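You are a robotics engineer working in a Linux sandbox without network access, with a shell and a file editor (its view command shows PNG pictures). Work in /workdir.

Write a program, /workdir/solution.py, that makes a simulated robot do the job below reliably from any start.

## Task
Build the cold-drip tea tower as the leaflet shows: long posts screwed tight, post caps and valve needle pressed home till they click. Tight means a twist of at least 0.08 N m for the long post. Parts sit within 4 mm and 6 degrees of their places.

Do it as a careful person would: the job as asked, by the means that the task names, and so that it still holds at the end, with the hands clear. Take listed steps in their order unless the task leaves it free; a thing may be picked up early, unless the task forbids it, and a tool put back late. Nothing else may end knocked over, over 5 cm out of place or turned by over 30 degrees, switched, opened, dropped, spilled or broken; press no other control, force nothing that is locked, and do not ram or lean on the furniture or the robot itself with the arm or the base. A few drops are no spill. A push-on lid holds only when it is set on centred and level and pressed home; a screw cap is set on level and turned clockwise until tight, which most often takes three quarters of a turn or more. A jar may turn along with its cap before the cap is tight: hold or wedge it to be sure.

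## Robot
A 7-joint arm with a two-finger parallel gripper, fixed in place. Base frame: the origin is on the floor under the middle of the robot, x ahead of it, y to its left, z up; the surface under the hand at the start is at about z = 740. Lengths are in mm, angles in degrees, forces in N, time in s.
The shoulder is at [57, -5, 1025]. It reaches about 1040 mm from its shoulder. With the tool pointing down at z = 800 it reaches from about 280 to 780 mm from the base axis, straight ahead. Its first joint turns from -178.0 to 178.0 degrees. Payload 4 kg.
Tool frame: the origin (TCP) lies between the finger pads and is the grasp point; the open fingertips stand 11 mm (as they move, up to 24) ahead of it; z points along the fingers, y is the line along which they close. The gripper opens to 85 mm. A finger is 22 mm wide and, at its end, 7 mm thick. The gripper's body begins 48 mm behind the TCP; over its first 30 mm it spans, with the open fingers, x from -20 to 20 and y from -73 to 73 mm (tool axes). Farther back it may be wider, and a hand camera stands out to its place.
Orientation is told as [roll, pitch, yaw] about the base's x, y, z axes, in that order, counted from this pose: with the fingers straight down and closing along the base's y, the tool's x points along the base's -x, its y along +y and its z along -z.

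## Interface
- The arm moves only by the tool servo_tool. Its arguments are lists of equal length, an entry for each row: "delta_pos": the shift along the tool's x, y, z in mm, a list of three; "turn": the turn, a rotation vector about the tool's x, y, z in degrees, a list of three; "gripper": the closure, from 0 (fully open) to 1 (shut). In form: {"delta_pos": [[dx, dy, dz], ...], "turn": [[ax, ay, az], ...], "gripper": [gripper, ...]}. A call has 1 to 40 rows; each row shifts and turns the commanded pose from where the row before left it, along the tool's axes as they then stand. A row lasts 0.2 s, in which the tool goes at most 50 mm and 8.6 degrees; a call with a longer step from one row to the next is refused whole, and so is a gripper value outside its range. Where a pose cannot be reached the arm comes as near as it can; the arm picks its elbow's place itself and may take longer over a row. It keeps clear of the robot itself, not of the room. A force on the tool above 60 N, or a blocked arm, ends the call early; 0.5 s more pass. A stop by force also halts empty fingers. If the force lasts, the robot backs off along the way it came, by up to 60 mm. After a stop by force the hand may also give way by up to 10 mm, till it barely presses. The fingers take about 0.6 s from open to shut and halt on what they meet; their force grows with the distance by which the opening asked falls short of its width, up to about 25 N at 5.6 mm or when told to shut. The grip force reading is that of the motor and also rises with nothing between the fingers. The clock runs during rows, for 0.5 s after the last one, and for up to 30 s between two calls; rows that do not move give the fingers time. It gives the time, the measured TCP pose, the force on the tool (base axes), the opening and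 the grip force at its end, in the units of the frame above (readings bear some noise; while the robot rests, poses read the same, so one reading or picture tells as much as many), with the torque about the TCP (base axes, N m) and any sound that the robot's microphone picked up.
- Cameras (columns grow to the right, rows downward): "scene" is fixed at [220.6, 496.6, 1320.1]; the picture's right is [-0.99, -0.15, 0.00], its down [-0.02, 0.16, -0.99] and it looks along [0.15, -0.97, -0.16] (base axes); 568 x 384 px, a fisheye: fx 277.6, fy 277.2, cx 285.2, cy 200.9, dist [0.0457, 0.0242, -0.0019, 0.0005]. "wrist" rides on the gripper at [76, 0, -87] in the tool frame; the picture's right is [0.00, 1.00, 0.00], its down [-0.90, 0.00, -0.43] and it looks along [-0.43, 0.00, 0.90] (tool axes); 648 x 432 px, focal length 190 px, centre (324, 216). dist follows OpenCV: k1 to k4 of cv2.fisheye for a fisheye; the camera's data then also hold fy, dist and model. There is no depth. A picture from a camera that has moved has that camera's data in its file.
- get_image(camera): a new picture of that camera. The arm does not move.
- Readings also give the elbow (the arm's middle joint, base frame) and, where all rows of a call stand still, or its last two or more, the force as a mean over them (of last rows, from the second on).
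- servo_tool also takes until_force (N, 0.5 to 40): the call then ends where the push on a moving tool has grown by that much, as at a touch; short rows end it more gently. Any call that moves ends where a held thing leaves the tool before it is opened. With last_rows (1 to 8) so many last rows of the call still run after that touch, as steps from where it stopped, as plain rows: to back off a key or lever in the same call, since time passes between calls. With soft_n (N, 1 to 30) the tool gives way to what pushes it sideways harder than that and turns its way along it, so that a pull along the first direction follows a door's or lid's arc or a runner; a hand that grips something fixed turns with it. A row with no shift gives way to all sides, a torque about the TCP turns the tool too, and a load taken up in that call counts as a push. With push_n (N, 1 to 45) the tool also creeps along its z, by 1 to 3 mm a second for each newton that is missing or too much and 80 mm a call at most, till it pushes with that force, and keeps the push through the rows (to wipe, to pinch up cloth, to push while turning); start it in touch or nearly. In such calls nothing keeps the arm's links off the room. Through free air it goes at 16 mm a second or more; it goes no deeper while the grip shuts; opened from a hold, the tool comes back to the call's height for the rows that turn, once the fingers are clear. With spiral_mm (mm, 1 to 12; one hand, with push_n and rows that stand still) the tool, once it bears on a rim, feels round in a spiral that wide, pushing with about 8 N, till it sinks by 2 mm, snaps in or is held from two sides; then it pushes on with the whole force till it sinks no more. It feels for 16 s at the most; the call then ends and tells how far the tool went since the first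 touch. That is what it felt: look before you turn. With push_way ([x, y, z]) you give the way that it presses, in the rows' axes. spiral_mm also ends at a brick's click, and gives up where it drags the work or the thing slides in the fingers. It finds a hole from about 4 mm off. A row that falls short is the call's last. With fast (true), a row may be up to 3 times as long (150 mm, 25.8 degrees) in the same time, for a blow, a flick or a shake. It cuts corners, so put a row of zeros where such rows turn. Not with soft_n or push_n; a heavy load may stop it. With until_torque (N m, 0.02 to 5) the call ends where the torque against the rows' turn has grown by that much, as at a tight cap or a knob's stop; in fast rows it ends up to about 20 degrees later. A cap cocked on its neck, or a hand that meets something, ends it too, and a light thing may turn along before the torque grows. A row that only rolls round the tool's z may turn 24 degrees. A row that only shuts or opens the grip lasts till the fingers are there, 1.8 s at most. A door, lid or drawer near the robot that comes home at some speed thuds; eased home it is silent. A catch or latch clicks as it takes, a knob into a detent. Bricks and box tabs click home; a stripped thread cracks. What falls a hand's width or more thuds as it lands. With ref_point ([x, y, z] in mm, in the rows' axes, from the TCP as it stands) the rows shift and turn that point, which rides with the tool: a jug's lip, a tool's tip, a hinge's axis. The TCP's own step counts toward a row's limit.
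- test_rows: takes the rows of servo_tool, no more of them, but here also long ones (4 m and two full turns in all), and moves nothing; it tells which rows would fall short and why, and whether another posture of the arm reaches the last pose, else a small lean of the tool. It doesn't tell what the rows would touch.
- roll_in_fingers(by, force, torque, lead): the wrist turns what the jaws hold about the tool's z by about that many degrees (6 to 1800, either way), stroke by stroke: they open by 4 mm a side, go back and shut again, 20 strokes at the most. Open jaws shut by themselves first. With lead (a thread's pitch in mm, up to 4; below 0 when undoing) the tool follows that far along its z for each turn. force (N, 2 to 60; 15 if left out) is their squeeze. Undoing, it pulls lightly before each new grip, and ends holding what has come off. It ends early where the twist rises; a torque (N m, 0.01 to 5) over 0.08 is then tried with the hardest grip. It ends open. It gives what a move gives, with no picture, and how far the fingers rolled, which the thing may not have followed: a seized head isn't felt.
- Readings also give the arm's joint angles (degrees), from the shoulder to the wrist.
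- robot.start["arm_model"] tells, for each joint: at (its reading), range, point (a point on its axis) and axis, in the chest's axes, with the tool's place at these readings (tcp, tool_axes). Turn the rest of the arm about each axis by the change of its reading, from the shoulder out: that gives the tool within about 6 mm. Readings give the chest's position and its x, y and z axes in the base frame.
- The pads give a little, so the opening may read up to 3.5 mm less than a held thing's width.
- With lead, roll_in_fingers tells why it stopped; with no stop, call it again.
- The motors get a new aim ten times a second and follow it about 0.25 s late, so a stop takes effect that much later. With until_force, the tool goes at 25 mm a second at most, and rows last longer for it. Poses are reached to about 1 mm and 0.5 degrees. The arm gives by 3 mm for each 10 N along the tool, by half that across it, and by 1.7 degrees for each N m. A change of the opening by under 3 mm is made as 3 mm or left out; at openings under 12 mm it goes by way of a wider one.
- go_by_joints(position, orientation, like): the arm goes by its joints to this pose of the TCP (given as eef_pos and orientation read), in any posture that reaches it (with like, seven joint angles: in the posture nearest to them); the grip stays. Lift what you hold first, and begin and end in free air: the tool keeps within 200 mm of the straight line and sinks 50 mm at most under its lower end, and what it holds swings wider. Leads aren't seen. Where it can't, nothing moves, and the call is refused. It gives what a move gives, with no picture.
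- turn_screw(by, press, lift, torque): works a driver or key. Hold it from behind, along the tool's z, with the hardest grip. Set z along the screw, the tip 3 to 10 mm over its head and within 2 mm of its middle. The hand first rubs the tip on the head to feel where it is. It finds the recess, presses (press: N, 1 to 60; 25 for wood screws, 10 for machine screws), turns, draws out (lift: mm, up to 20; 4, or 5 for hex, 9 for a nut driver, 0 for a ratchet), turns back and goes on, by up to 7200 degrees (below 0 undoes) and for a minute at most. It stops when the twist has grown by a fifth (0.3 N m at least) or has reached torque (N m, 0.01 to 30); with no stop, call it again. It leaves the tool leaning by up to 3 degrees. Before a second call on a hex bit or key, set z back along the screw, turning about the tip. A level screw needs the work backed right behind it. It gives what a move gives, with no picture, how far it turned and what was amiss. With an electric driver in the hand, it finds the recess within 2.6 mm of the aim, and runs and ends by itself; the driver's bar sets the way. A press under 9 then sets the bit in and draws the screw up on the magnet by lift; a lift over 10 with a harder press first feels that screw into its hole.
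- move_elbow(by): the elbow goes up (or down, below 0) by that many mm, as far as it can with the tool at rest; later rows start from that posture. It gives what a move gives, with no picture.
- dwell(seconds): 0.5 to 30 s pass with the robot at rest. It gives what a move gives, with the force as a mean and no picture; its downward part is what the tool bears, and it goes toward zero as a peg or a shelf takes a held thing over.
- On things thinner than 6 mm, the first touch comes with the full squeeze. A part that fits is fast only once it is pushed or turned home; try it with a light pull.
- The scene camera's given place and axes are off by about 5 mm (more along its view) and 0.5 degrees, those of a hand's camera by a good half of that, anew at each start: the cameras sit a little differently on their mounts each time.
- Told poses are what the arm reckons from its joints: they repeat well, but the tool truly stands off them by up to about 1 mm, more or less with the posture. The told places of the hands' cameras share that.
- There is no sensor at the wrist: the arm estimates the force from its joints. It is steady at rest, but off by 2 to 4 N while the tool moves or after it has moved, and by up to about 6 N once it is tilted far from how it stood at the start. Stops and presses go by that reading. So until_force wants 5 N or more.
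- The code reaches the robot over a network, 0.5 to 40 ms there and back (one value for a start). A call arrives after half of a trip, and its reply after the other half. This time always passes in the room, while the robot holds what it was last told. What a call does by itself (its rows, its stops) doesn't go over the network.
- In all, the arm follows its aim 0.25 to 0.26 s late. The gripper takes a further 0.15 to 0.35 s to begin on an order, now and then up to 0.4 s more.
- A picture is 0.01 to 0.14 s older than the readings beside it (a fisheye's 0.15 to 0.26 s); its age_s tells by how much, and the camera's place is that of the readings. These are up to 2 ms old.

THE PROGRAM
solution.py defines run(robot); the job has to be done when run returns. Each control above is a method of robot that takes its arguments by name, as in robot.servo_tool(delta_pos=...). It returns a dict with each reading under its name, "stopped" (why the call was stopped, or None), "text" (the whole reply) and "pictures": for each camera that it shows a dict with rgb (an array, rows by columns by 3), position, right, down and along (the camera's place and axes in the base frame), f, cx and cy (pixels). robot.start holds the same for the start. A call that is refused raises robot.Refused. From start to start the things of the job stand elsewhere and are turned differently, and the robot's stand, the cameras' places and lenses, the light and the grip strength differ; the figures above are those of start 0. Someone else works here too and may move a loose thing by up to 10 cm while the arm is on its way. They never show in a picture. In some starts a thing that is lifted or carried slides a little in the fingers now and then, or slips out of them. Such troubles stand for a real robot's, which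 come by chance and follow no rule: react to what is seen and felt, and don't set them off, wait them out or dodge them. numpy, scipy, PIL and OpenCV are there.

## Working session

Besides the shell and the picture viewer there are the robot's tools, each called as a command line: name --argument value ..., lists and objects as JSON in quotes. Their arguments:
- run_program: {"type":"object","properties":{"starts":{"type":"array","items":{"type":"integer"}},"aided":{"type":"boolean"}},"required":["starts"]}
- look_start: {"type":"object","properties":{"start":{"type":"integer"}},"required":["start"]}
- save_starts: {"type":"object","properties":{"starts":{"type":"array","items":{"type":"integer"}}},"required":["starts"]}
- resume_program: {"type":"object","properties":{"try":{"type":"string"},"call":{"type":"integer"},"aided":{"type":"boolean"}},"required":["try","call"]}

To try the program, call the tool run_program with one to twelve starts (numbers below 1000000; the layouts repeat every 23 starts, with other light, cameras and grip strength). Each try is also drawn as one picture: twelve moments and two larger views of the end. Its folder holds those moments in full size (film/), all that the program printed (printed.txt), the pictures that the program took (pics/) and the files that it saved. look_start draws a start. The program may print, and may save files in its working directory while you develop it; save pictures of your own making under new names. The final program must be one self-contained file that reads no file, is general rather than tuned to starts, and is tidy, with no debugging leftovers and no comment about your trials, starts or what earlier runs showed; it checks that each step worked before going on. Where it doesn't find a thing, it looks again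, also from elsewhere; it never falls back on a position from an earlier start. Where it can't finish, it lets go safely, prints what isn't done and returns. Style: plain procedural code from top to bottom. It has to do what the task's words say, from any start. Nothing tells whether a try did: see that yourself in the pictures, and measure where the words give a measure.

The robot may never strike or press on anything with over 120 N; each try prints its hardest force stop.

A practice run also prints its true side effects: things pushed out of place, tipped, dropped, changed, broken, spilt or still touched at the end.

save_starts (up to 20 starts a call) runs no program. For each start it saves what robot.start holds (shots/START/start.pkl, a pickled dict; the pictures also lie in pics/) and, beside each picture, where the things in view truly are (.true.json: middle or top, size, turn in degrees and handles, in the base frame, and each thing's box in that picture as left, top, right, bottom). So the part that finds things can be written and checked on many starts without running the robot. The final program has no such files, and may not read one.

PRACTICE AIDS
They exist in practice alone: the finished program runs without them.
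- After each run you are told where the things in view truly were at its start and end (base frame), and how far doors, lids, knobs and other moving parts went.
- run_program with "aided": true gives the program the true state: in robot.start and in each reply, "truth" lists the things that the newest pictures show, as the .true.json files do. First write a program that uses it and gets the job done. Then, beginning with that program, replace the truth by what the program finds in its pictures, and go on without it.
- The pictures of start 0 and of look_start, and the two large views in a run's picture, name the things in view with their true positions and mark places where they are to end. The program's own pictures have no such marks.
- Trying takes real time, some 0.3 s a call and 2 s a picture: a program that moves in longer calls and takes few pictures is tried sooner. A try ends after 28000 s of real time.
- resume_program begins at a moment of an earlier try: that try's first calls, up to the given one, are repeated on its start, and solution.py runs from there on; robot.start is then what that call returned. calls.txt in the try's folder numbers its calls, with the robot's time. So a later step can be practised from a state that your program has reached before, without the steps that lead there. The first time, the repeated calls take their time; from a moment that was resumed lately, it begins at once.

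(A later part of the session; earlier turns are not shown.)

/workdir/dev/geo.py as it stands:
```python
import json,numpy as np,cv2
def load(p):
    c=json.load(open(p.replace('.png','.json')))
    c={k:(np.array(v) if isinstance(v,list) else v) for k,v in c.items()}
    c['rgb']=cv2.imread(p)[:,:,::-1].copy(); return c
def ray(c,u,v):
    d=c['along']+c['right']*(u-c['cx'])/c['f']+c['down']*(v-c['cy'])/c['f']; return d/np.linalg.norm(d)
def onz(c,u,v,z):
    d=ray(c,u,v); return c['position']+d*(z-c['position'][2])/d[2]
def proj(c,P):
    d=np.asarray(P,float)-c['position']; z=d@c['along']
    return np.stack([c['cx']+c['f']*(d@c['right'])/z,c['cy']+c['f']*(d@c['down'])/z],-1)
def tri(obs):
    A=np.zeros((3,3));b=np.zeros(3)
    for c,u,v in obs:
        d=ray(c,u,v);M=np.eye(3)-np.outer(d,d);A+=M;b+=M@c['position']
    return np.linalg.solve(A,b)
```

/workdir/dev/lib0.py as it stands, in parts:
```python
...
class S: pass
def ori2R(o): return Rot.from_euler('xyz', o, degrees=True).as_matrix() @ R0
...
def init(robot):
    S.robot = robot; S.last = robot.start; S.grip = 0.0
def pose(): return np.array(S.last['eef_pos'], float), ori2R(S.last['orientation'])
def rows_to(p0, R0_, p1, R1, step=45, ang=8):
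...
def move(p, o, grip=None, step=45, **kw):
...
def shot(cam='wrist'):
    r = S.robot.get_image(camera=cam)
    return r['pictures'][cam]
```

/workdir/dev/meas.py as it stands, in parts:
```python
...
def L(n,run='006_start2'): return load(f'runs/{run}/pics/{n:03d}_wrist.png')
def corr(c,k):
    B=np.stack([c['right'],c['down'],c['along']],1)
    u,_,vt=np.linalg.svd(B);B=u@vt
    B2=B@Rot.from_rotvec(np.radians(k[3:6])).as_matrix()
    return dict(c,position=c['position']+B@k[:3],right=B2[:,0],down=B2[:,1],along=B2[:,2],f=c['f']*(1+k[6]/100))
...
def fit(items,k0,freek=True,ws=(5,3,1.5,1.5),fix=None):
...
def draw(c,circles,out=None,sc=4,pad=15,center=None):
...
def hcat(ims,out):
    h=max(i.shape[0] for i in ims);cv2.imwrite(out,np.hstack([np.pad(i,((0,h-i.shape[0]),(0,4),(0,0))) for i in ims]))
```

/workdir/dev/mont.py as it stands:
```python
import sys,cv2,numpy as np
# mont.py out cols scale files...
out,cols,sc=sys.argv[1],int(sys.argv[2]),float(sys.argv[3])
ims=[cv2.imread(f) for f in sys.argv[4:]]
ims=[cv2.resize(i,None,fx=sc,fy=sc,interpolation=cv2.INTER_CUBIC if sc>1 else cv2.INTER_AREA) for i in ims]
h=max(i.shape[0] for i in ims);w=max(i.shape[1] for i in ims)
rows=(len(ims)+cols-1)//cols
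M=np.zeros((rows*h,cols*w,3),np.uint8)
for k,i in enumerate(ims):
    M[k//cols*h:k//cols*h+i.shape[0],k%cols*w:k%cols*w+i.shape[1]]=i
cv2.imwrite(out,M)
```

```bash
cd /workdir; cat > dev/m2.py <<'E'
from meas import *
k=np.load('dev/k2.npy')
C={n:L(n) for n in (3,5,8,15,17,22,24,29,31,36,38,43,45,50,52,57,59,64,67,72,74,79,81,86,88,93,96,100,103)}
K={n:corr(c,k) for n,c in C.items()}
s=1932/1944*1.5
print('stud',tri([(K[15],449/s,124/s),(K[17],(1394-966)/s,59/s)]), tri([(K[15],619/s,349/s),(K[17],(1587-966)/s,306/s)]))
print('brass',onz(K[15],388/s,287/s,768),onz(K[15],582/s,287/s,768))
items=[([400,-91,768,43],[C[15],C[17]]),([400,-91,768,39.5],[C[15],C[17]]),([400,-91,760,96],[C[15],C[17]])]
for u,v in ((440,785-644),(611,966-644),(404,1017-644)):
    p=onz(K[22],u/s,v/s,754.5); items.append((list(p)+[5],[C[22],C[24]]))
_,p=fit(items,k,False,ws=(2,1.5,1,1));print(p)
d=p[3:,:2]-[344.68,154.4];print(np.hypot(*d.T),np.degrees(np.arctan2(d[:,1],d[:,0])))
hcat([draw(K[15],p[:3],sc=3),draw(K[17],p[:3],sc=2)],'v/a.png')
s=1.5
for nm,a,b in (('long tip',(562,308),(1648-972,426)),('short tip',(475,260),(1528-972,343)),('needle',(487,179),(1563-972,296)),('needle foot',(487,179),(1528-972,259))):
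    print(nm,tri([(K[3],a[0]/s,a[1]/s),(K[5],b[0]/s,b[1]/s)]))
E
python3 dev/m2.py
```

```text
stud [344.1  -58.03 774.86] [458.34 -57.43 773.26]
brass [ 368.68 -119.28  768.  ] [423.73 -54.22 768.  ]
median res 0.12849259995873671
[[401.14 -91.05 769.32  42.99]
 [400.51 -90.49 768.79  39.05]
 [400.49 -90.79 764.44  92.93]
 [282.46 131.98 755.35   4.68]
 [355.93 219.31 755.07   4.38]
 [395.18 111.8  754.93   4.42]]
[66.13 65.87 66.07] [-160.19   80.16  -40.15]
long tip [518.12 367.32 905.76]
short tip [512.21 321.3  828.56]
needle [461.12 329.31 863.32]
needle foot [459.35 328.48 777.39]
```

View /workdir/v/a.png

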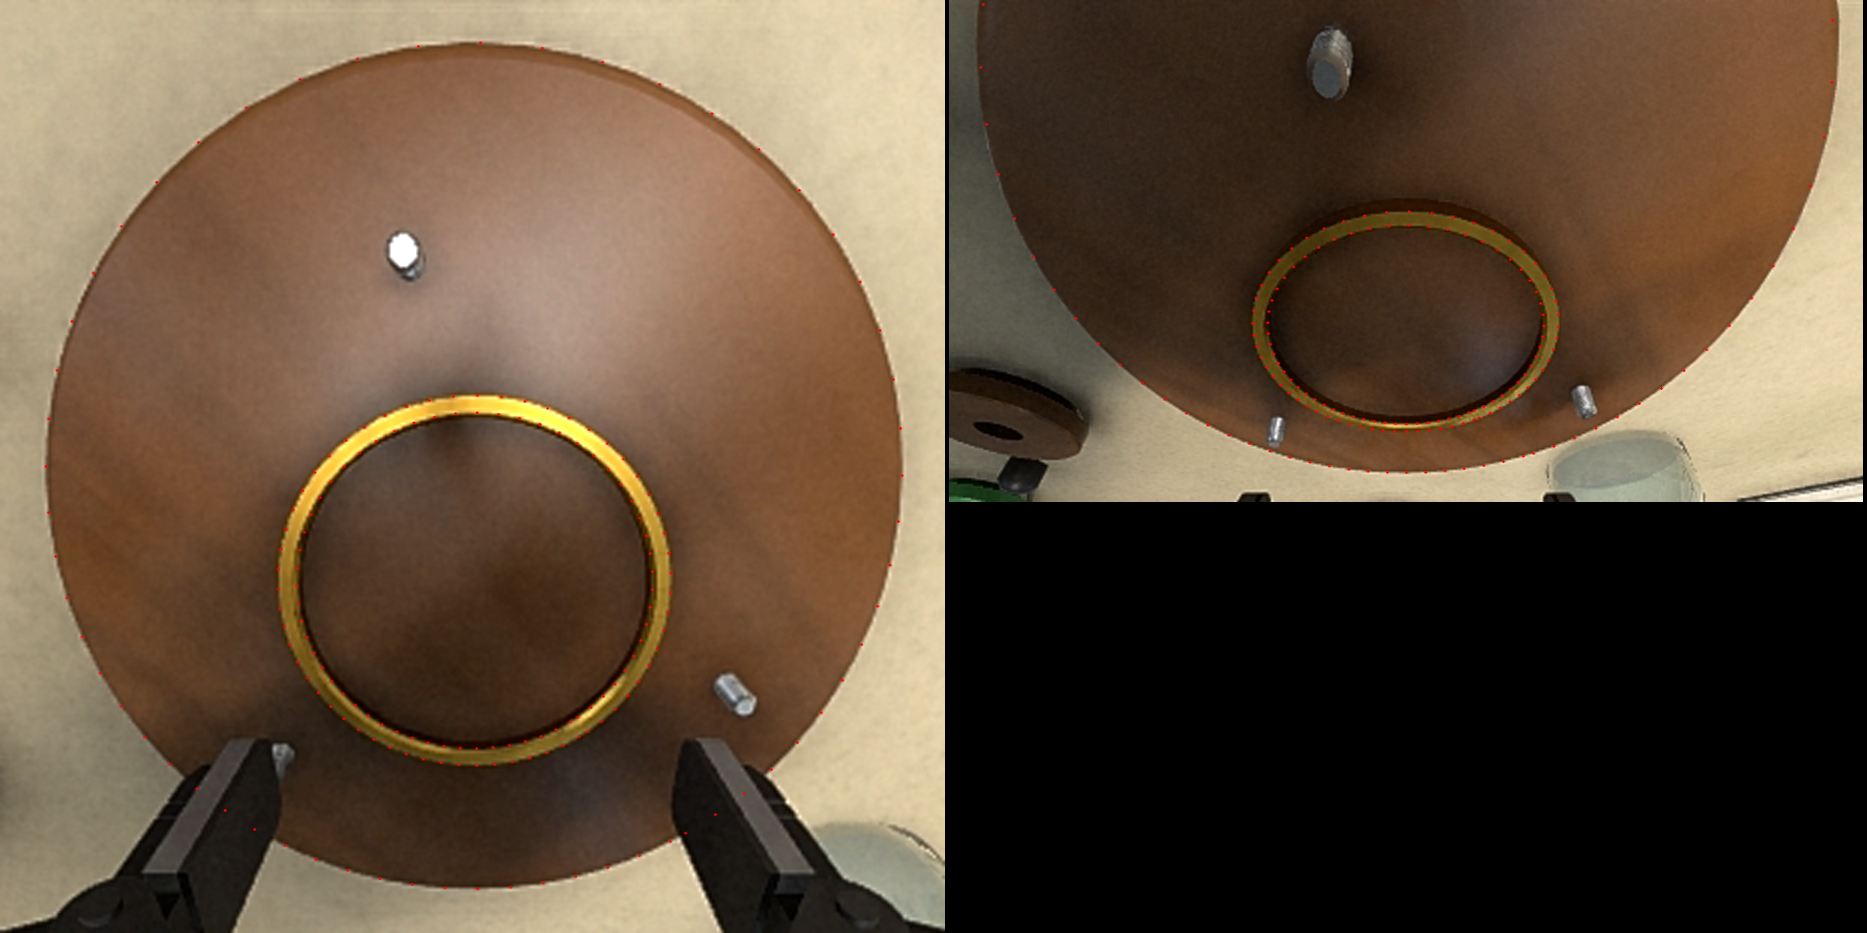

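```bash
cd /workdir; cat >> dev/meas.py <<'E'
def side(c,x,y,z0,z1,w,s=6):
    d=np.array([x,y])-c['position'][:2];d/=np.linalg.norm(d);e=np.array([d[1],-d[0],0])
    U,Z=np.meshgrid(np.arange(-w*s,w*s+1)/s,z1-np.arange((z1-z0)*s+1)/s)
    P=np.array([x,y,0])+U[...,None]*e+Z[...,None]*[0,0,1]
    q=proj(c,P).astype(np.float32)-.5
    im=cv2.remap(c['rgb'],q[...,0],q[...,1],cv2.INTER_CUBIC)[:,:,::-1].astype(float)
    im=np.clip(255*(im/np.percentile(im,99.5))**.75,0,255).astype(np.uint8).copy()
    for z in range(int(np.ceil(z0/5)*5),z1+1,5):
        v=int((z1-z)*s);cv2.line(im,(0,v),(6 if z%10 else 12,v),(0,0,255),1);cv2.line(im,(w*s-2,v),(w*s+2,v),(0,0,255),1)
        if z%10==0: cv2.putText(im,str(z-740),(13,v+4),0,.35,(255,0,0),1)
    for u in range(-w//5*5,w+1,5): cv2.line(im,((u+w)*s,0),((u+w)*s,6 if u%10 else 14),(0,0,255),1)
    return im
E
cat > dev/m3.py <<'E'
from meas import *
k=np.load('dev/k2.npy')
C={n:L(n) for n in (3,5,8,15,17,22,24,29,31,36,38,43,45,50,52,57,59,64,67,72,74,79,81,86,88,93,96,100,103)}
K={n:corr(c,k) for n,c in C.items()}
hcat([side(K[8],616,351,735,915,14,5),side(K[8],608,303,735,915,14,5),side(K[8],460.7,329,735,915,14,5),side(K[29],608.3,303.2,735,915,20,5),side(K[31],608.3,303.2,735,915,20,5),side(K[81],304.3,-518.3,720,900,25,5),side(K[74],507.3,-586,720,900,30,5),side(K[103],348.3,-354.2,730,800,15,10)],'v/a.png')
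hcat([side(K[38],577.3,-74,710,850,50,6),side(K[52],700.3,-158,710,850,40,6),side(K[59],759,-318,710,850,40,6),side(K[45],700.3,-158,710,850,40,6)],'v/b.png')
E
python3 dev/m3.py
```

```text
(no output)
```

View /workdir/v/a.png

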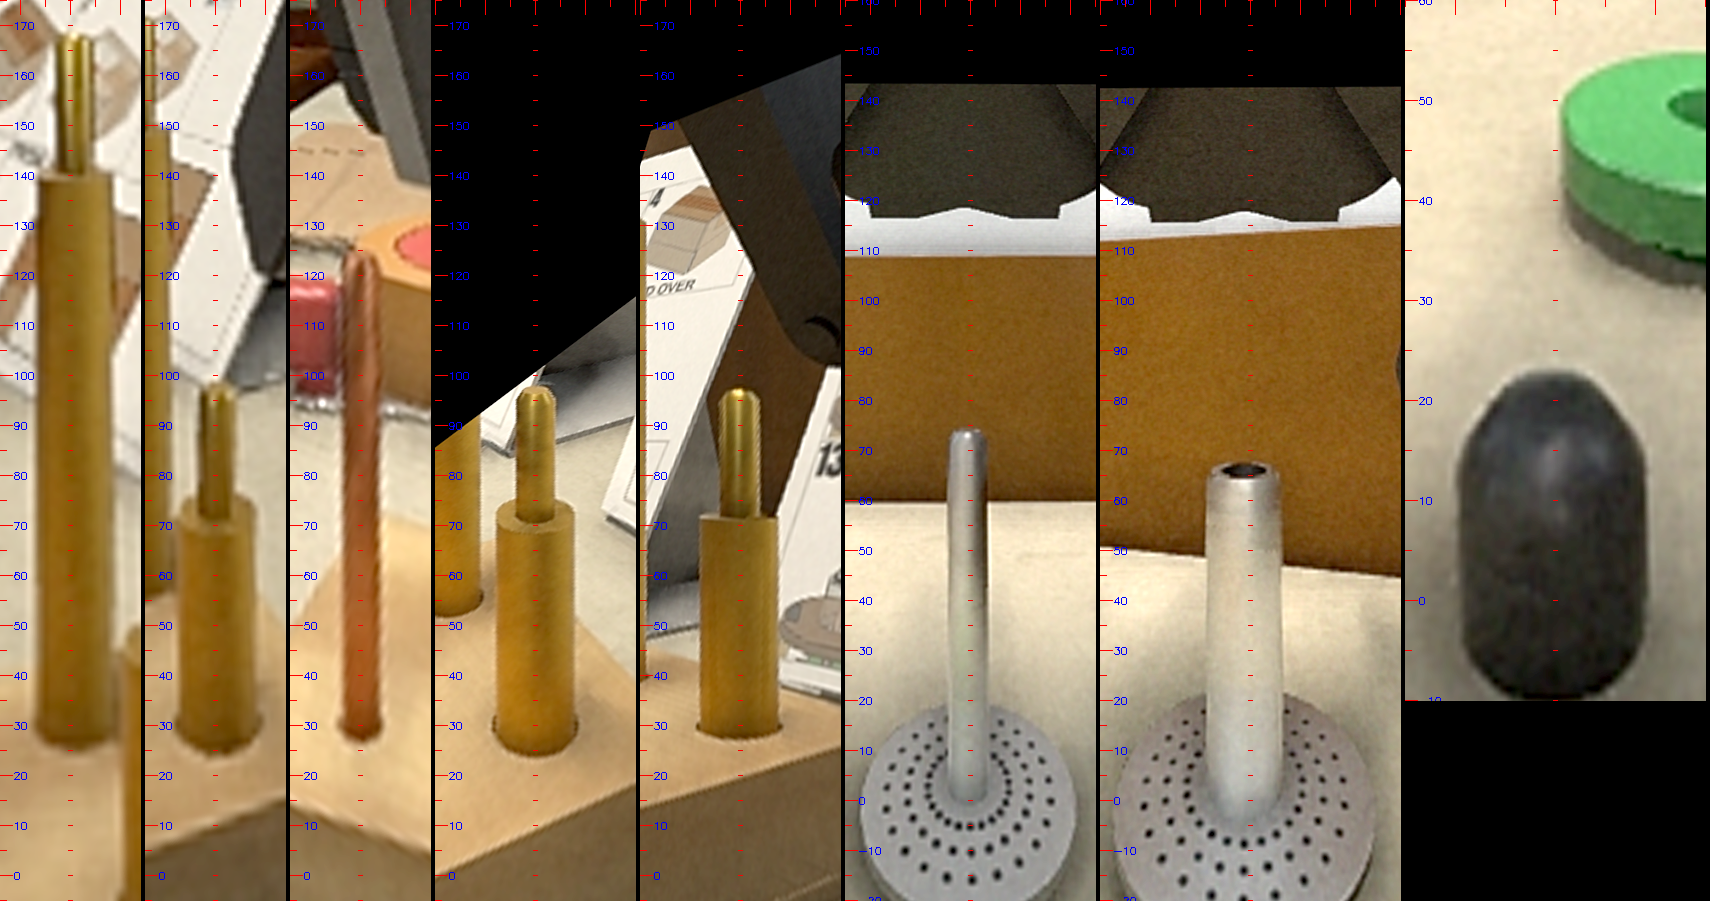

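View /workdir/v/b.png

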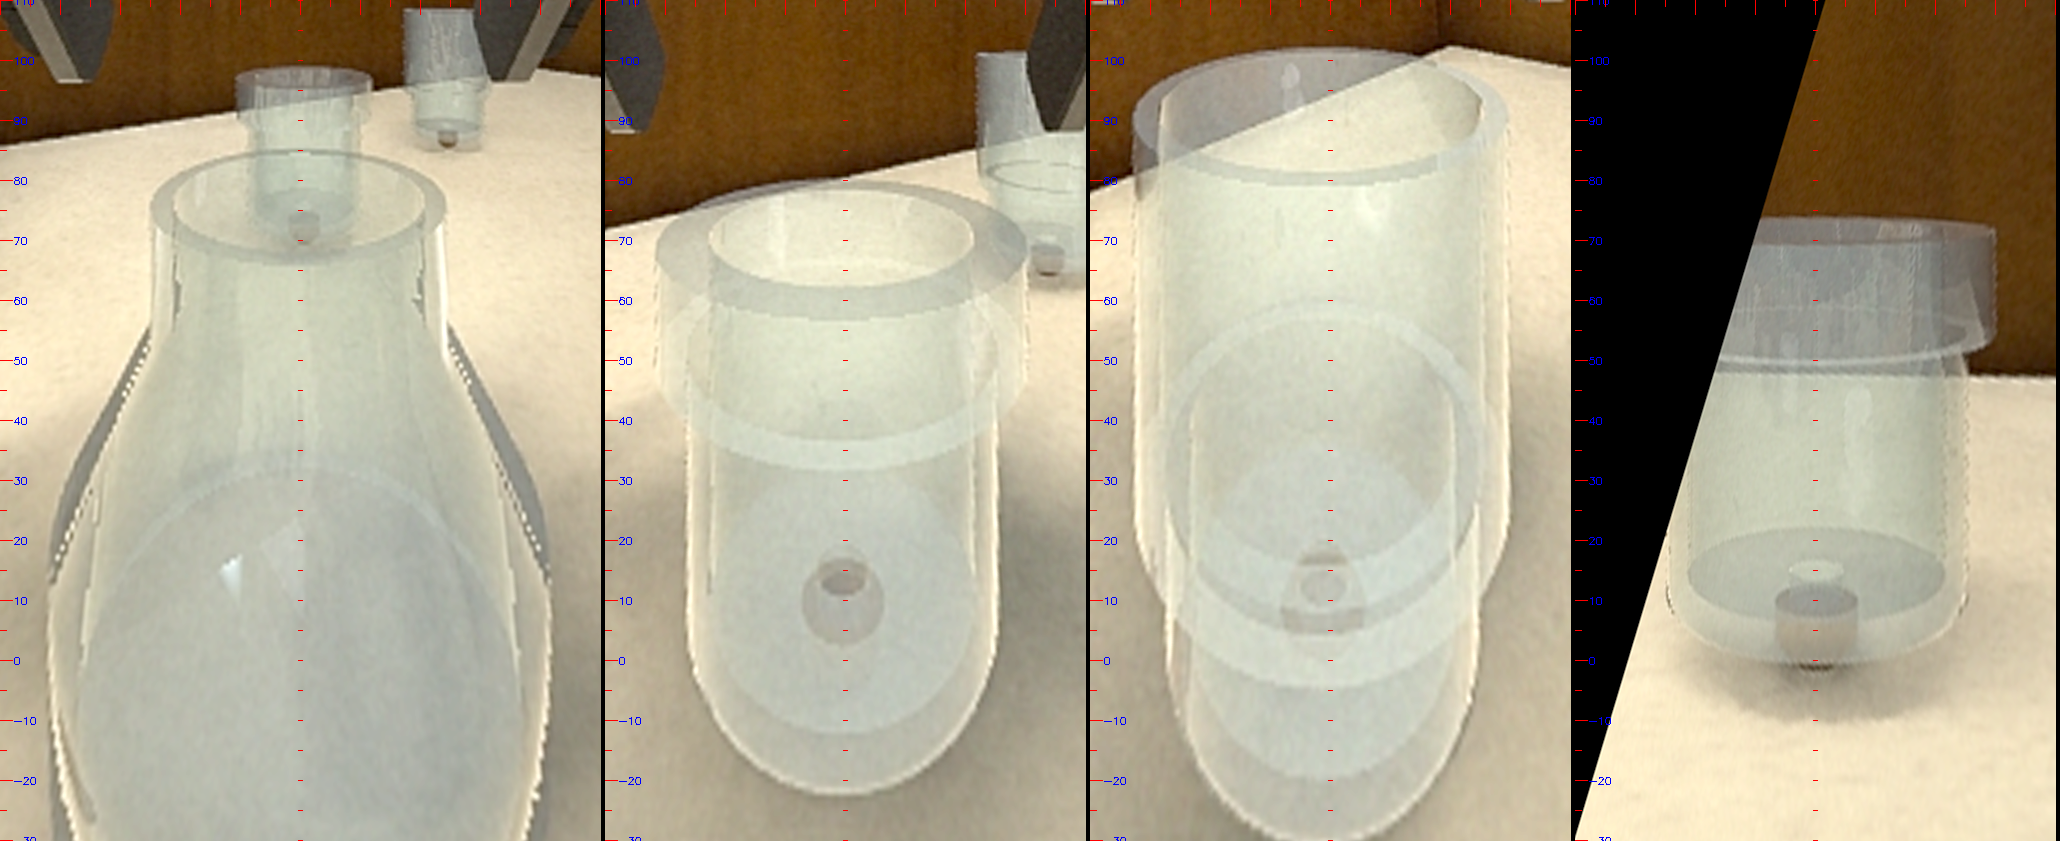

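```bash
cd /workdir; cat >> dev/lib0.py <<'E'
def RY(yaw, tilt=0):
    return ori2R([0, tilt, yaw])
def show(tag, r=None):
    r = r or S.last
    print(tag, r['time_s'], r['eef_pos'], r['orientation'], 'F', r['wrist_force'], 'T', r['torque'], 'w', r['gripper_width'], r['grip_force'], r['stopped'] or '', [l for l in r['text'].split('\n') if l.split(':')[0] not in ('time_s','eef_pos','orientation','wrist_force','torque','gripper_width','grip_force','joint angles','elbow','chest position','chest axes',"joints allow a turn about the tool's z of")])
def rows(n, d=(0,0,0), t=(0,0,0), grip=None, **kw):
    if grip is not None: S.grip = grip
    S.last = S.robot.servo_tool(delta_pos=[list(map(float,d))]*n, turn=[list(map(float,t))]*n, gripper=[S.grip]*n, **kw)
    return S.last
def joints(p, o):
    az = np.degrees(np.arctan2(p[1], p[0]-60))
    j7 = (az - o[2] + 360) % 360 - 180
    S.last = S.robot.go_by_joints(position=list(map(float,p)), orientation=list(map(float,o)), like=[az, 30, 0, 80, 0, 70, j7])
    return S.last
E
cat > dev/t1.py <<'E'
def run(robot):
    init(robot)
    t=time.time()
    joints([500,200,1050],[0,0,180]); show('j'); print(S.last['joint angles'])
    rows(3); show('still')
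    for p,o in (([518,368,1000],[0,0,170]),([400,-100,950],[0,0,170]),([400,-100,850],[0,0,170]),([400,-100,850],[0,0,100]),([400,-100,850],[0,0,220]),([600,-400,950],[0,0,170]),([518,368,1000],[0,0,170])):
        move(p,o); show('m'); rows(3); show('still'); print(S.last['joint angles'])
    for d in (0.2,0.2,0.5,-0.2,-0.2,1,-1):
        rows(1,[d,0,0]); show(f'd {d}')
    for g in (0.25,0.5,0.7,0.8,0.9,1.0,0.5):
        rows(1,grip=g); show(f'g {g}'); shot()
    shot('scene')
    print(time.time()-t)
E
cat dev/lib0.py dev/t1.py > solution.py
```

```text
(no output)
```

run_program --starts '[2]'

```text
start 2: the program ran to its end; ended at 49 s after 38 calls; force stops 0; side effects: none; picture: runs/007_start2/film.png
truly, at the start (base frame, mm): tower base middle [400.0, -91.0, 757.0], turned -180.0 degrees; short post middle [510.0, 320.0, 791.0], turned 80.0 degrees; short post middle [559.0, 312.0, 791.0], turned 80.0 degrees; short post middle [608.0, 303.0, 791.0], turned 80.0 degrees; shelf ring middle [344.0, 154.0, 747.0], turned 110.0 degrees; shelf ring middle [562.0, 177.0, 747.0], turned 179.0 degrees; glass carafe middle [577.0, -74.0, 779.0], turned -45.0 degrees; carafe funnel middle [567.0, -246.0, 748.0], turned -158.0 degrees; short leaf glass middle [700.0, -158.0, 776.0], turned -130.0 degrees; tall water glass middle [759.0, -318.0, 787.0], turned 64.0 degrees; stemmed leaf filter middle [304.0, -518.0, 777.0], turned -42.0 degrees; drip spreader middle [337.0, -432.0, 748.0], turned -140.0 degrees; ice grid middle [507.0, -586.0, 773.0], turned 117.0 degrees; wooden lid middle [330.0, -272.0, 748.0], turned 44.0 degrees; long post middle [518.0, 368.0, 827.0], turned 80.0 degrees; post cap middle [348.0, -354.0, 750.0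], turned -6.0 degrees
truly, at the end (base frame, mm): tower base middle [400.0, -91.0, 757.0], turned -180.0 degrees; short post middle [510.0, 320.0, 791.0], turned 80.0 degrees; short post middle [559.0, 312.0, 791.0], turned 80.0 degrees; short post middle [608.0, 303.0, 791.0], turned 80.0 degrees; shelf ring middle [344.0, 154.0, 747.0], turned 110.0 degrees; shelf ring middle [562.0, 177.0, 747.0], turned 179.0 degrees; glass carafe middle [577.0, -74.0, 779.0], turned -45.0 degrees; carafe funnel middle [567.0, -246.0, 748.0], turned -158.0 degrees; short leaf glass middle [700.0, -158.0, 776.0], turned -130.0 degrees; tall water glass middle [759.0, -318.0, 787.0], turned 64.0 degrees; stemmed leaf filter middle [304.0, -518.0, 777.0], turned -42.0 degrees; drip spreader middle [337.0, -432.0, 748.0], turned -140.0 degrees; ice grid middle [507.0, -586.0, 773.0], turned 117.0 degrees; wooden lid middle [330.0, -272.0, 748.0], turned 44.0 degrees; long post middle [518.0, 368.0, 827.0], turned 80.0 degrees; post cap middle [348.0, -354.0, 750.0], turned -6.0 degrees
0.1] w 85.3 0.1  ['mean force: [0.52, -1.05, -0.55]']
[4.2, 24.7, 27.3, 120.7, -17.8, 38.4, 75.0]
m 30.2 [598.1, -400.8, 949.4] [-0.2, -0.1, 169.7] F [-1.3, 0.2, -2.5] T [-0.18, -0.28, -0.07] w 85.3 0.1  []
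still 31.3 [598.9, -400.8, 949.5] [-0.1, 0.1, 169.7] F [-1.0, -0.2, -0.7] T [-0.15, -0.22, -0.02] w 85.3 0.0  ['mean force: [-0.91, -0.24, -0.73]']
[-28.6, 59.3, 35.9, 30.8, -30.6, 94.7, 35.8]
m 35.5 [515.3, 368.3, 1001.2] [0.2, -0.1, 170.1] F [-0.3, -1.9, -0.4] T [0.16, -0.14, -0.05] w 85.3 0.1  []
still 36.6 [515.1, 367.3, 1001.3] [0.0, -0.2, 170.1] F [-0.8, -1.6, -0.6] T [0.17, -0.16, -0.1] w 85.3 0.1  ['mean force: [-0.86, -1.65, -0.54]']
[55.4, 43.2, 38.8, 56.9, -25.6, 87.4, -33.5]
d 0.2 37.3 [515.2, 367.3, 1001.3] [0.0, -0.2, 170.1] F [-0.9, -1.7, -0.6] T [0.17, -0.17, -0.1] w 85.3 0.1  []
d 0.2 38.0 [515.2, 367.3, 1001.2] [0.0, -0.2, 170.1] F [-0.9, -1.7, -0.6] T [0.17, -0.17, -0.1] w 85.3 0.0  []
d 0.5 38.7 [516.3, 367.3, 1001.4] [0.0, -0.2, 170.1] F [-0.9, -1.0, -1.2] T [0.04, -0.32, 0.05] w 85.3 0.1  []
d -0.2 39.4 [516.1, 367.3, 1001.2] [0.0, -0.2, 170.1] F [-1.0, -1.0, -1.2] T [0.04, -0.34, 0.05] w 85.3 0.1  []
d -0.2 40.1 [516.2, 367.3, 1001.3] [0.0, -0.2, 170.1] F [-1.1, -1.0, -1.2] T [0.04, -0.35, 0.05] w 85.3 0.2  []
d 1 40.9 [516.2, 367.3, 1001.3] [0.0, -0.2, 170.1] F [-1.0, -1.1, -1.2] T [0.06, -0.34, 0.05] w 85.3 0.0  []
d -1 41.6 [516.1, 367.3, 1001.3] [0.0, -0.2, 170.1] F [-1.2, -1.1, -1.2] T [0.06, -0.35, 0.05] w 85.3 0.0  []
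g 0.25 42.7 [515.2, 367.4, 1001.5] [0.0, -0.2, 170.1] F [0.1, -0.7, -1.7] T [0.02, -0.1, 0.09] w 64.0 0.1  ['mean force: [-0.06, -0.79, -1.51]']
g 0.5 43.8 [515.1, 367.4, 1001.4] [0.0, -0.2, 170.1] F [0.3, -0.6, -1.5] T [0.0, -0.08, 0.08] w 42.1 0.1  ['mean force: [0.22, -0.71, -1.53]']
g 0.7 44.9 [515.1, 367.4, 1001.4] [0.0, -0.2, 170.1] F [0.3, -0.7, -1.4] T [0.02, -0.06, 0.09] w 25.1 0.0  ['mean force: [0.22, -0.71, -1.53]']
g 0.8 46.1 [515.2, 367.4, 1001.4] [0.0, -0.2, 170.1] F [0.1, -0.7, -1.5] T [0.03, -0.09, 0.09] w 17.3 0.0  ['mean force: [0.21, -0.73, -1.54]']
g 0.9 47.2 [515.2, 367.4, 1001.4] [0.0, -0.2, 170.1] F [0.3, -0.8, -1.5] T [0.03, -0.06, 0.09] w 8.4 0.2  ['mean force: [0.21, -0.71, -1.54]']
g 1.0 48.3 [515.2, 367.4, 1001.4] [0.0, -0.2, 170.1] F [0.2, -0.7, -1.4] T [0.01, -0.06, 0.08] w 0.0 28.7  ['mean force: [0.19, -0.72, -1.53]']
g 0.5 49.4 [515.1, 367.4, 1001.4] [0.0, -0.2, 170.1] F [0.2, -0.7, -1.6] T [0.02, -0.08, 0.08] w 42.4 0.0  ['mean force: [0.22, -0.7, -1.54]']
16.770163774490356
```

```bash
cd /workdir; head -24 runs/007_start2/printed.txt | cut -c1-200; F=($(ls runs/007_start2/pics/*wrist.png)); python3 dev/mont.py v/a.png 3 .9 ${F[@]:1:6}; python3 -c "
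import cv2,glob
f=sorted(glob.glob('runs/007_start2/pics/*scene.png'))[-1]
i=cv2.imread(f);cv2.imwrite('v/b.png',cv2.resize(i,None,fx=1.5,fy=1.5))"
```

```text
j 8.3 [500.4, 200.2, 1049.7] [0.2, 0.0, -179.8] F [-0.9, -1.2, -1.5] T [-0.09, -0.25, 0.08] w 85.3 0.0  []
[47.5, 26.7, 38.0, 75.6, -16.0, 83.1, -10.4]
still 9.4 [500.4, 200.2, 1049.8] [0.2, 0.0, -179.8] F [-0.9, -1.1, -1.5] T [-0.1, -0.24, 0.08] w 85.3 0.1  ['mean force: [-0.9, -1.1, -1.41]']
m 10.8 [517.4, 368.9, 1000.6] [0.0, 0.1, 169.9] F [-0.2, -0.7, -1.2] T [0.0, -0.15, 0.08] w 85.3 0.1  []
still 11.9 [518.1, 367.7, 1000.8] [-0.1, 0.1, 169.8] F [-0.5, -0.4, 0.0] T [-0.02, -0.12, 0.03] w 85.3 0.1  ['mean force: [-0.23, -0.55, -0.23]']
[54.4, 43.1, 36.7, 56.5, -24.1, 86.8, -34.6]
m 15.4 [400.4, -99.7, 949.5] [-0.1, 0.1, 169.8] F [-0.4, -0.6, -0.9] T [-0.06, -0.08, 0.07] w 85.3 0.0  []
still 17.2 [400.3, -99.6, 949.5] [-0.1, 0.1, 169.8] F [-0.2, -0.6, -0.8] T [-0.06, -0.05, 0.08] w 85.3 0.1  ['mean force: [-0.18, -0.67, -0.8]']
[22.7, 16.0, 49.2, 112.5, -14.4, 57.7, 23.0]
m 18.4 [399.2, -100.5, 849.7] [0.0, -0.3, 170.4] F [0.5, -1.0, 0.7] T [0.0, -0.06, 0.18] w 85.3 0.1  []
still 19.5 [399.1, -100.3, 850.2] [0.0, -0.1, 170.4] F [0.4, -0.6, 0.3] T [-0.06, -0.06, 0.16] w 85.3 0.0  ['mean force: [0.35, -0.65, 0.35]']
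[13.4, 26.8, 40.5, 121.1, -26.4, 41.2, 34.9]
m 21.8 [400.1, -100.0, 849.6] [0.1, -0.1, 99.6] F [0.3, -0.7, 0.1] T [0.03, -0.13, 0.11] w 85.3 0.1  []
still 22.9 [400.2, -100.0, 849.7] [0.1, -0.1, 99.8] F [0.4, -0.7, 0.3] T [0.03, -0.12, 0.1] w 85.3 0.0  ['mean force: [0.53, -0.65, 0.28]']
[26.2, 34.0, 61.1, 121.3, -40.7, 48.7, -20.4]
m 26.6 [401.0, -99.5, 849.9] [0.1, 0.0, -139.9] F [0.0, -0.8, -0.9] T [-0.01, -0.14, 0.07] w 85.3 0.1  []
still 27.7 [400.9, -99.5, 849.3] [0.1, -0.1, -139.9] F [0.5, -1.1, -0.4] T [-0.04, -0.02, 0.1] w 85.3 0.1  ['mean force: [0.52, -1.05, -0.55]']
[4.2, 24.7, 27.3, 120.7, -17.8, 38.4, 75.0]
m 30.2 [598.1, -400.8, 949.4] [-0.2, -0.1, 169.7] F [-1.3, 0.2, -2.5] T [-0.18, -0.28, -0.07] w 85.3 0.1  []
still 31.3 [598.9, -400.8, 949.5] [-0.1, 0.1, 169.7] F [-1.0, -0.2, -0.7] T [-0.15, -0.22, -0.02] w 85.3 0.0  ['mean force: [-0.91, -0.24, -0.73]']
[-28.6, 59.3, 35.9, 30.8, -30.6, 94.7, 35.8]
m 35.5 [515.3, 368.3, 1001.2] [0.2, -0.1, 170.1] F [-0.3, -1.9, -0.4] T [0.16, -0.14, -0.05] w 85.3 0.1  []
still 36.6 [515.1, 367.3, 1001.3] [0.0, -0.2, 170.1] F [-0.8, -1.6, -0.6] T [0.17, -0.16, -0.1] w 85.3 0.1  ['mean force: [-0.86, -1.65, -0.54]']
[55.4, 43.2, 38.8, 56.9, -25.6, 87.4, -33.5]
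```

View /workdir/v/a.png

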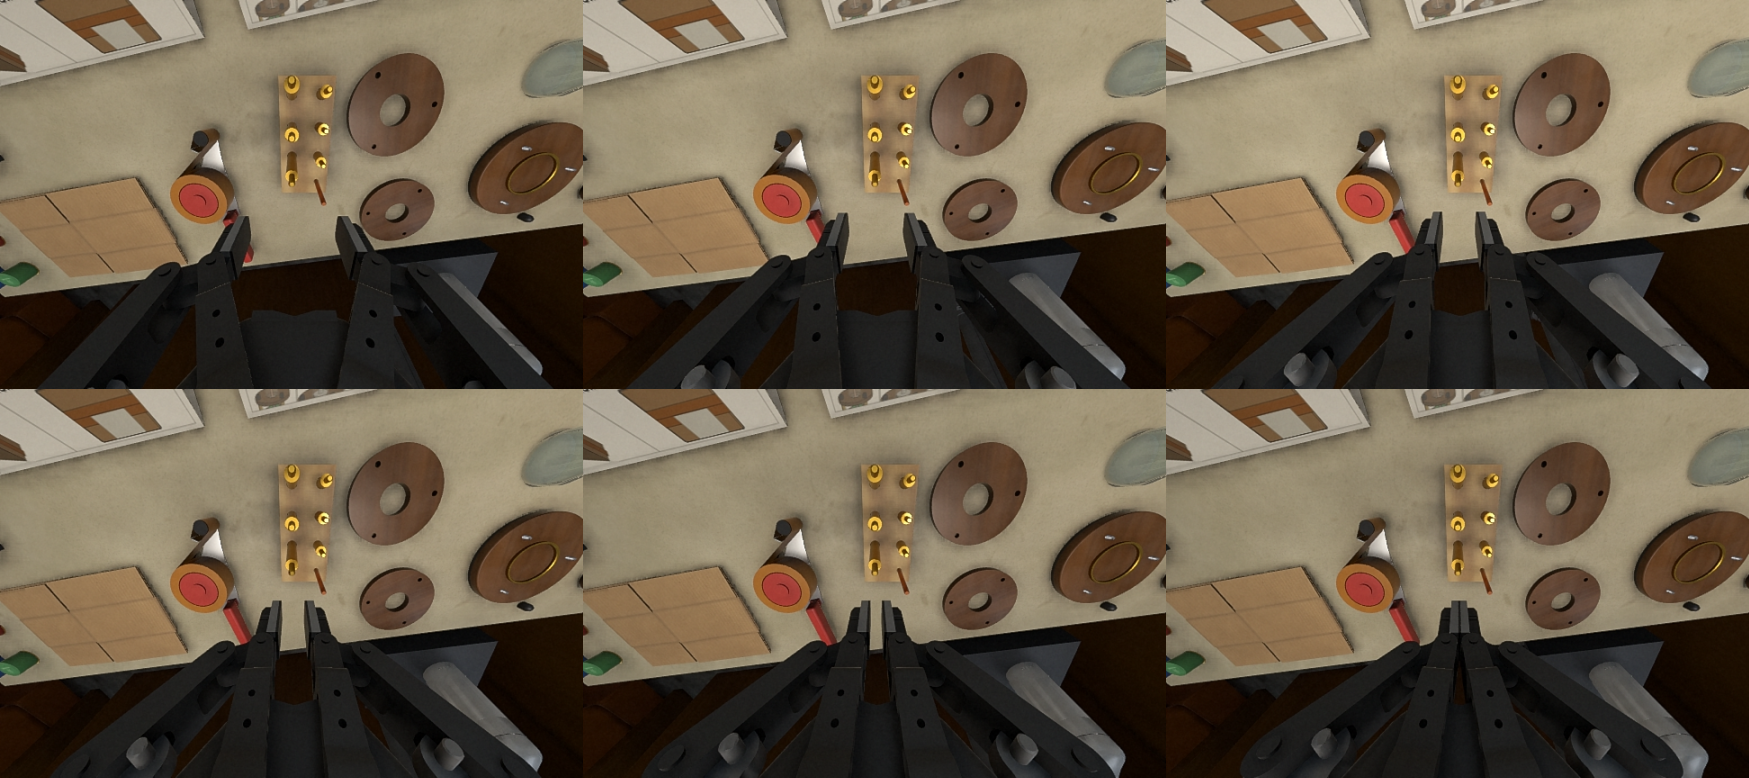

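```bash
cd /workdir; cat >> dev/lib0.py <<'E'
def cmove(p, R, step=45, still=0, **kw):
    p=np.array(p,float)
    dp, tr = rows_to(S.p, S.R, p, R, step)
    dp += [[0,0,0]]*still; tr += [[0,0,0]]*still
    while dp:
        S.last = S.robot.servo_tool(delta_pos=dp[:40], turn=tr[:40], gripper=[S.grip]*len(dp[:40]), **kw)
        dp, tr = dp[40:], tr[40:]
    S.p, S.R = p, R
    return S.last
def err(tag):
    p,R=pose()
    print(tag, np.round(p-S.p,1), np.round(Rot.from_matrix(R@S.R.T).as_rotvec(degrees=True),1), S.last['wrist_force'])
E
cat > dev/t1.py <<'E'
def run(robot):
    init(robot)
    joints([500,200,1050],[0,0,180]); S.p=np.array([500,200,1050.]);S.R=RY(180); err('j')
    for p,o in (([518,368,1000],170),([400,-100,950],170),([400,-100,850],170),([600,-400,950],170),([518,368,1000],170),([500,0,950],170)):
        cmove(p,RY(o),still=2); err('m')
    out=[]
    for d in [0.25]*10+[-0.25]*14:
        cmove(S.p+[d,0,0],S.R); out.append((round(S.p[0]-500,2),round(S.last['eef_pos'][0]-500,1)))
    print([(float(a),b) for a,b in out]);out=[]
    for d in [0.25]*8+[-0.25]*10:
        cmove(S.p+[0,d,0],S.R); out.append((round(S.p[1],2),round(S.last['eef_pos'][1],1)))
    print([(float(a),b) for a,b in out])
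    for k in range(8):
        cmove(S.p+[0,0,-5],S.R,step=1); err('down')
    for k in range(3):
        cmove(S.p+[0,0,5],S.R,step=5); err('up')
        cmove(S.p+[0,0,-5],S.R,step=1); err('down')
    for k in range(3):
        S.last=robot.dwell(seconds=1); err('dwell')
E
cat dev/lib0.py dev/t1.py > solution.py
```

```text
(no output)
```

run_program --starts '[2]'

```text
start 2: the program ran to its end; ended at 78 s after 66 calls; force stops 0; side effects: none; picture: runs/008_start2/film.png
truly, at the start (base frame, mm): tower base middle [400.0, -91.0, 757.0], turned -180.0 degrees; short post middle [510.0, 320.0, 791.0], turned 80.0 degrees; short post middle [559.0, 312.0, 791.0], turned 80.0 degrees; short post middle [608.0, 303.0, 791.0], turned 80.0 degrees; shelf ring middle [344.0, 154.0, 747.0], turned 110.0 degrees; shelf ring middle [562.0, 177.0, 747.0], turned 179.0 degrees; glass carafe middle [577.0, -74.0, 779.0], turned -45.0 degrees; carafe funnel middle [567.0, -246.0, 748.0], turned -158.0 degrees; short leaf glass middle [700.0, -158.0, 776.0], turned -130.0 degrees; tall water glass middle [759.0, -318.0, 787.0], turned 64.0 degrees; stemmed leaf filter middle [304.0, -518.0, 777.0], turned -42.0 degrees; drip spreader middle [337.0, -432.0, 748.0], turned -140.0 degrees; ice grid middle [507.0, -586.0, 773.0], turned 117.0 degrees; wooden lid middle [330.0, -272.0, 748.0], turned 44.0 degrees; long post middle [518.0, 368.0, 827.0], turned 80.0 degrees; post cap middle [348.0, -354.0, 750.0], turned -6.0 degrees
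truly, at the end (base frame, mm): tower base middle [400.0, -91.0, 757.0], turned -180.0 degrees; short post middle [510.0, 320.0, 791.0], turned 80.0 degrees; short post middle [559.0, 312.0, 791.0], turned 80.0 degrees; short post middle [608.0, 303.0, 791.0], turned 80.0 degrees; shelf ring middle [344.0, 154.0, 747.0], turned 110.0 degrees; shelf ring middle [562.0, 177.0, 747.0], turned 179.0 degrees; glass carafe middle [577.0, -74.0, 779.0], turned -45.0 degrees; carafe funnel middle [567.0, -246.0, 748.0], turned -158.0 degrees; short leaf glass middle [700.0, -158.0, 776.0], turned -130.0 degrees; tall water glass middle [759.0, -318.0, 787.0], turned 64.0 degrees; stemmed leaf filter middle [304.0, -518.0, 777.0], turned -42.0 degrees; drip spreader middle [337.0, -432.0, 748.0], turned -140.0 degrees; ice grid middle [507.0, -586.0, 773.0], turned 117.0 degrees; wooden lid middle [330.0, -272.0, 748.0], turned 44.0 degrees; long post middle [518.0, 368.0, 827.0], turned 80.0 degrees; post cap middle [348.0, -354.0, 750.0], turned -6.0 degrees
j [ 0.4  0.2 -0.3] [-0.2 -0.   0.2] [-0.9, -1.2, -1.5]
m [-0.7  0.3 -0.1] [-0.2  0.1  0.1] [0.0, -0.4, 0.2]
m [-0.2 -0.9  0.1] [-0.1  0.   0.1] [1.1, 1.5, 0.6]
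m [-0.2 -0.5  1.1] [-0.1  0.   0.1] [1.3, -0.4, 0.0]
m [-0.1 -0.8  0.2] [-0.1  0.   0.1] [-1.2, -0.5, -0.1]
m [-0.4 -1.1  0.4] [-0.2  0.   0.1] [0.6, -1.2, -0.2]
m [-1.1 -1.4  0. ] [-0.1  0.   0.1] [-0.5, 0.1, 0.1]
[(0.25, -0.8), (0.5, -0.8), (0.75, 0.4), (1.0, 0.4), (1.25, 0.4), (1.5, 0.4), (1.75, 0.4), (2.0, 1.2), (2.25, 1.2), (2.5, 1.2), (2.25, 1.2), (2.0, 1.2), (1.75, 1.2), (1.5, 0.6), (1.25, 0.7), (1.0, 0.7), (0.75, -0.3), (0.5, -0.3), (0.25, -0.3), (0.0, -0.3), (-0.25, -0.3), (-0.5, -1.3), (-0.75, -1.3), (-1.0, -1.3)]
[(0.25, -1.1), (0.5, 0.0), (0.75, -0.1), (1.0, -0.1), (1.25, -0.1), (1.5, -0.1), (1.75, 0.7), (2.0, 0.6), (1.75, 0.6), (1.5, 0.6), (1.25, -0.6), (1.0, -0.4), (0.75, -0.4), (0.5, -0.4), (0.25, -0.4), (0.0, -1.3), (-0.25, -1.1), (-0.5, -1.2)]
down [ 0.  -0.8  0.5] [-0.1  0.   0.1] [0.1, -0.6, 0.6]
down [-0.1 -0.6  0.5] [-0.1  0.   0.1] [-0.5, -2.2, 2.2]
down [ 0.  -0.3  0.5] [-0.1  0.   0.1] [0.9, -1.3, 0.3]
down [ 0.  -0.5  1. ] [-0.1  0.   0.1] [-0.3, -0.8, 0.6]
down [-0.1 -0.4  0.3] [-0.1  0.1  0.1] [-0.2, -0.7, 0.1]
down [-0.8 -0.4  0.6] [-0.1  0.   0.1] [0.2, -0.7, 0.8]
down [-0.2 -0.7  0.8] [-0.1  0.   0.1] [0.6, -1.0, 0.2]
down [-0.3 -0.5  0.7] [-0.1  0.   0.1] [0.9, -1.3, -0.3]
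up [-0.4 -0.6  0.6] [-0.1  0.   0.1] [0.1, -0.5, -1.8]
down [-0.2 -0.4  0.7] [-0.1  0.   0.1] [-1.7, -1.1, 0.8]
up [-0.5 -0.6  0.5] [-0.1  0.   0.1] [-0.1, -1.0, -0.8]
down [-0.1 -0.9  0.8] [-0.1  0.   0.1] [-0.1, -0.1, 1.0]
up [-0.1 -0.7  0.1] [-0.1  0.   0.1] [-1.4, -0.7, -1.2]
down [-0.4 -0.7  0.9] [-0.1  0.   0.1] [-0.6, -1.5, 0.0]
dwell [-0.3 -0.8  1.1] [-0.1  0.   0.1] [-0.6, -1.5, 0.0]
dwell [-0.3 -0.8  1.1] [-0.1  0.   0.1] [-0.5, -1.7, 0.0]
dwell [-0.3 -0.8  1.1] [-0.1  0.   0.1] [-0.4, -1.4, 0.0]
```

```bash
cd /workdir; cat >> dev/lib0.py <<'E'
def sync():
    S.p,S.R=pose()
def exact(p,R,step=45,tol=0.5):
    p=np.array(p,float)
    cmove(p,R,step,still=2)
    for k in range(4):
        m,Rm=pose()
        if np.linalg.norm((m-p)[:2])<tol and abs(m[2]-p[2])<1 and np.linalg.norm(Rot.from_matrix(Rm@R.T).as_rotvec(degrees=True))<0.25: break
        sync(); cmove(p,R,step,still=2)
def W(w): return 1-w/85.
E
cat > dev/t1.py <<'E'
def run(robot):
    init(robot)
    joints([500,200,1050],[0,0,180]); sync()
    R=RY(170); S.grip=W(32)
    cmove([518.2,367.8,940],R); exact([518.2,367.8,940],R); shot()
    exact([518.2,367.8,870],R,step=20); shot(); show('pre')
    rows(1,grip=1.0); show('grip'); shot()
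    cmove(S.p+[0,0,40],R,step=10); show('lift')
    cmove(S.p+[0,0,140],R); shot()
    cmove([343.6,-57.9,1050],R); exact([343.6,-57.9,925],R); shot()
    exact([343.6,-57.9,903],R,step=10); shot(); show('hover')
    for k in range(8):
        rows(2,[0,0,1],until_force=6); show('down')
        if S.last['stopped']: break
    shot()
    S.last=robot.roll_in_fingers(by=1800,force=30,torque=0.15,lead=1.0); show('roll'); shot()
    S.last=robot.roll_in_fingers(by=1800,force=30,torque=0.15,lead=1.0); show('roll'); q=robot.get_image(camera='wrist')
    print([(t['centre'],t['yaw'],t['tilt'],t['foot_top_z']) for t in q['truth'] if t['name']=='long post'])
E
cat dev/lib0.py dev/t1.py > solution.py
```

```text
(no output)
```

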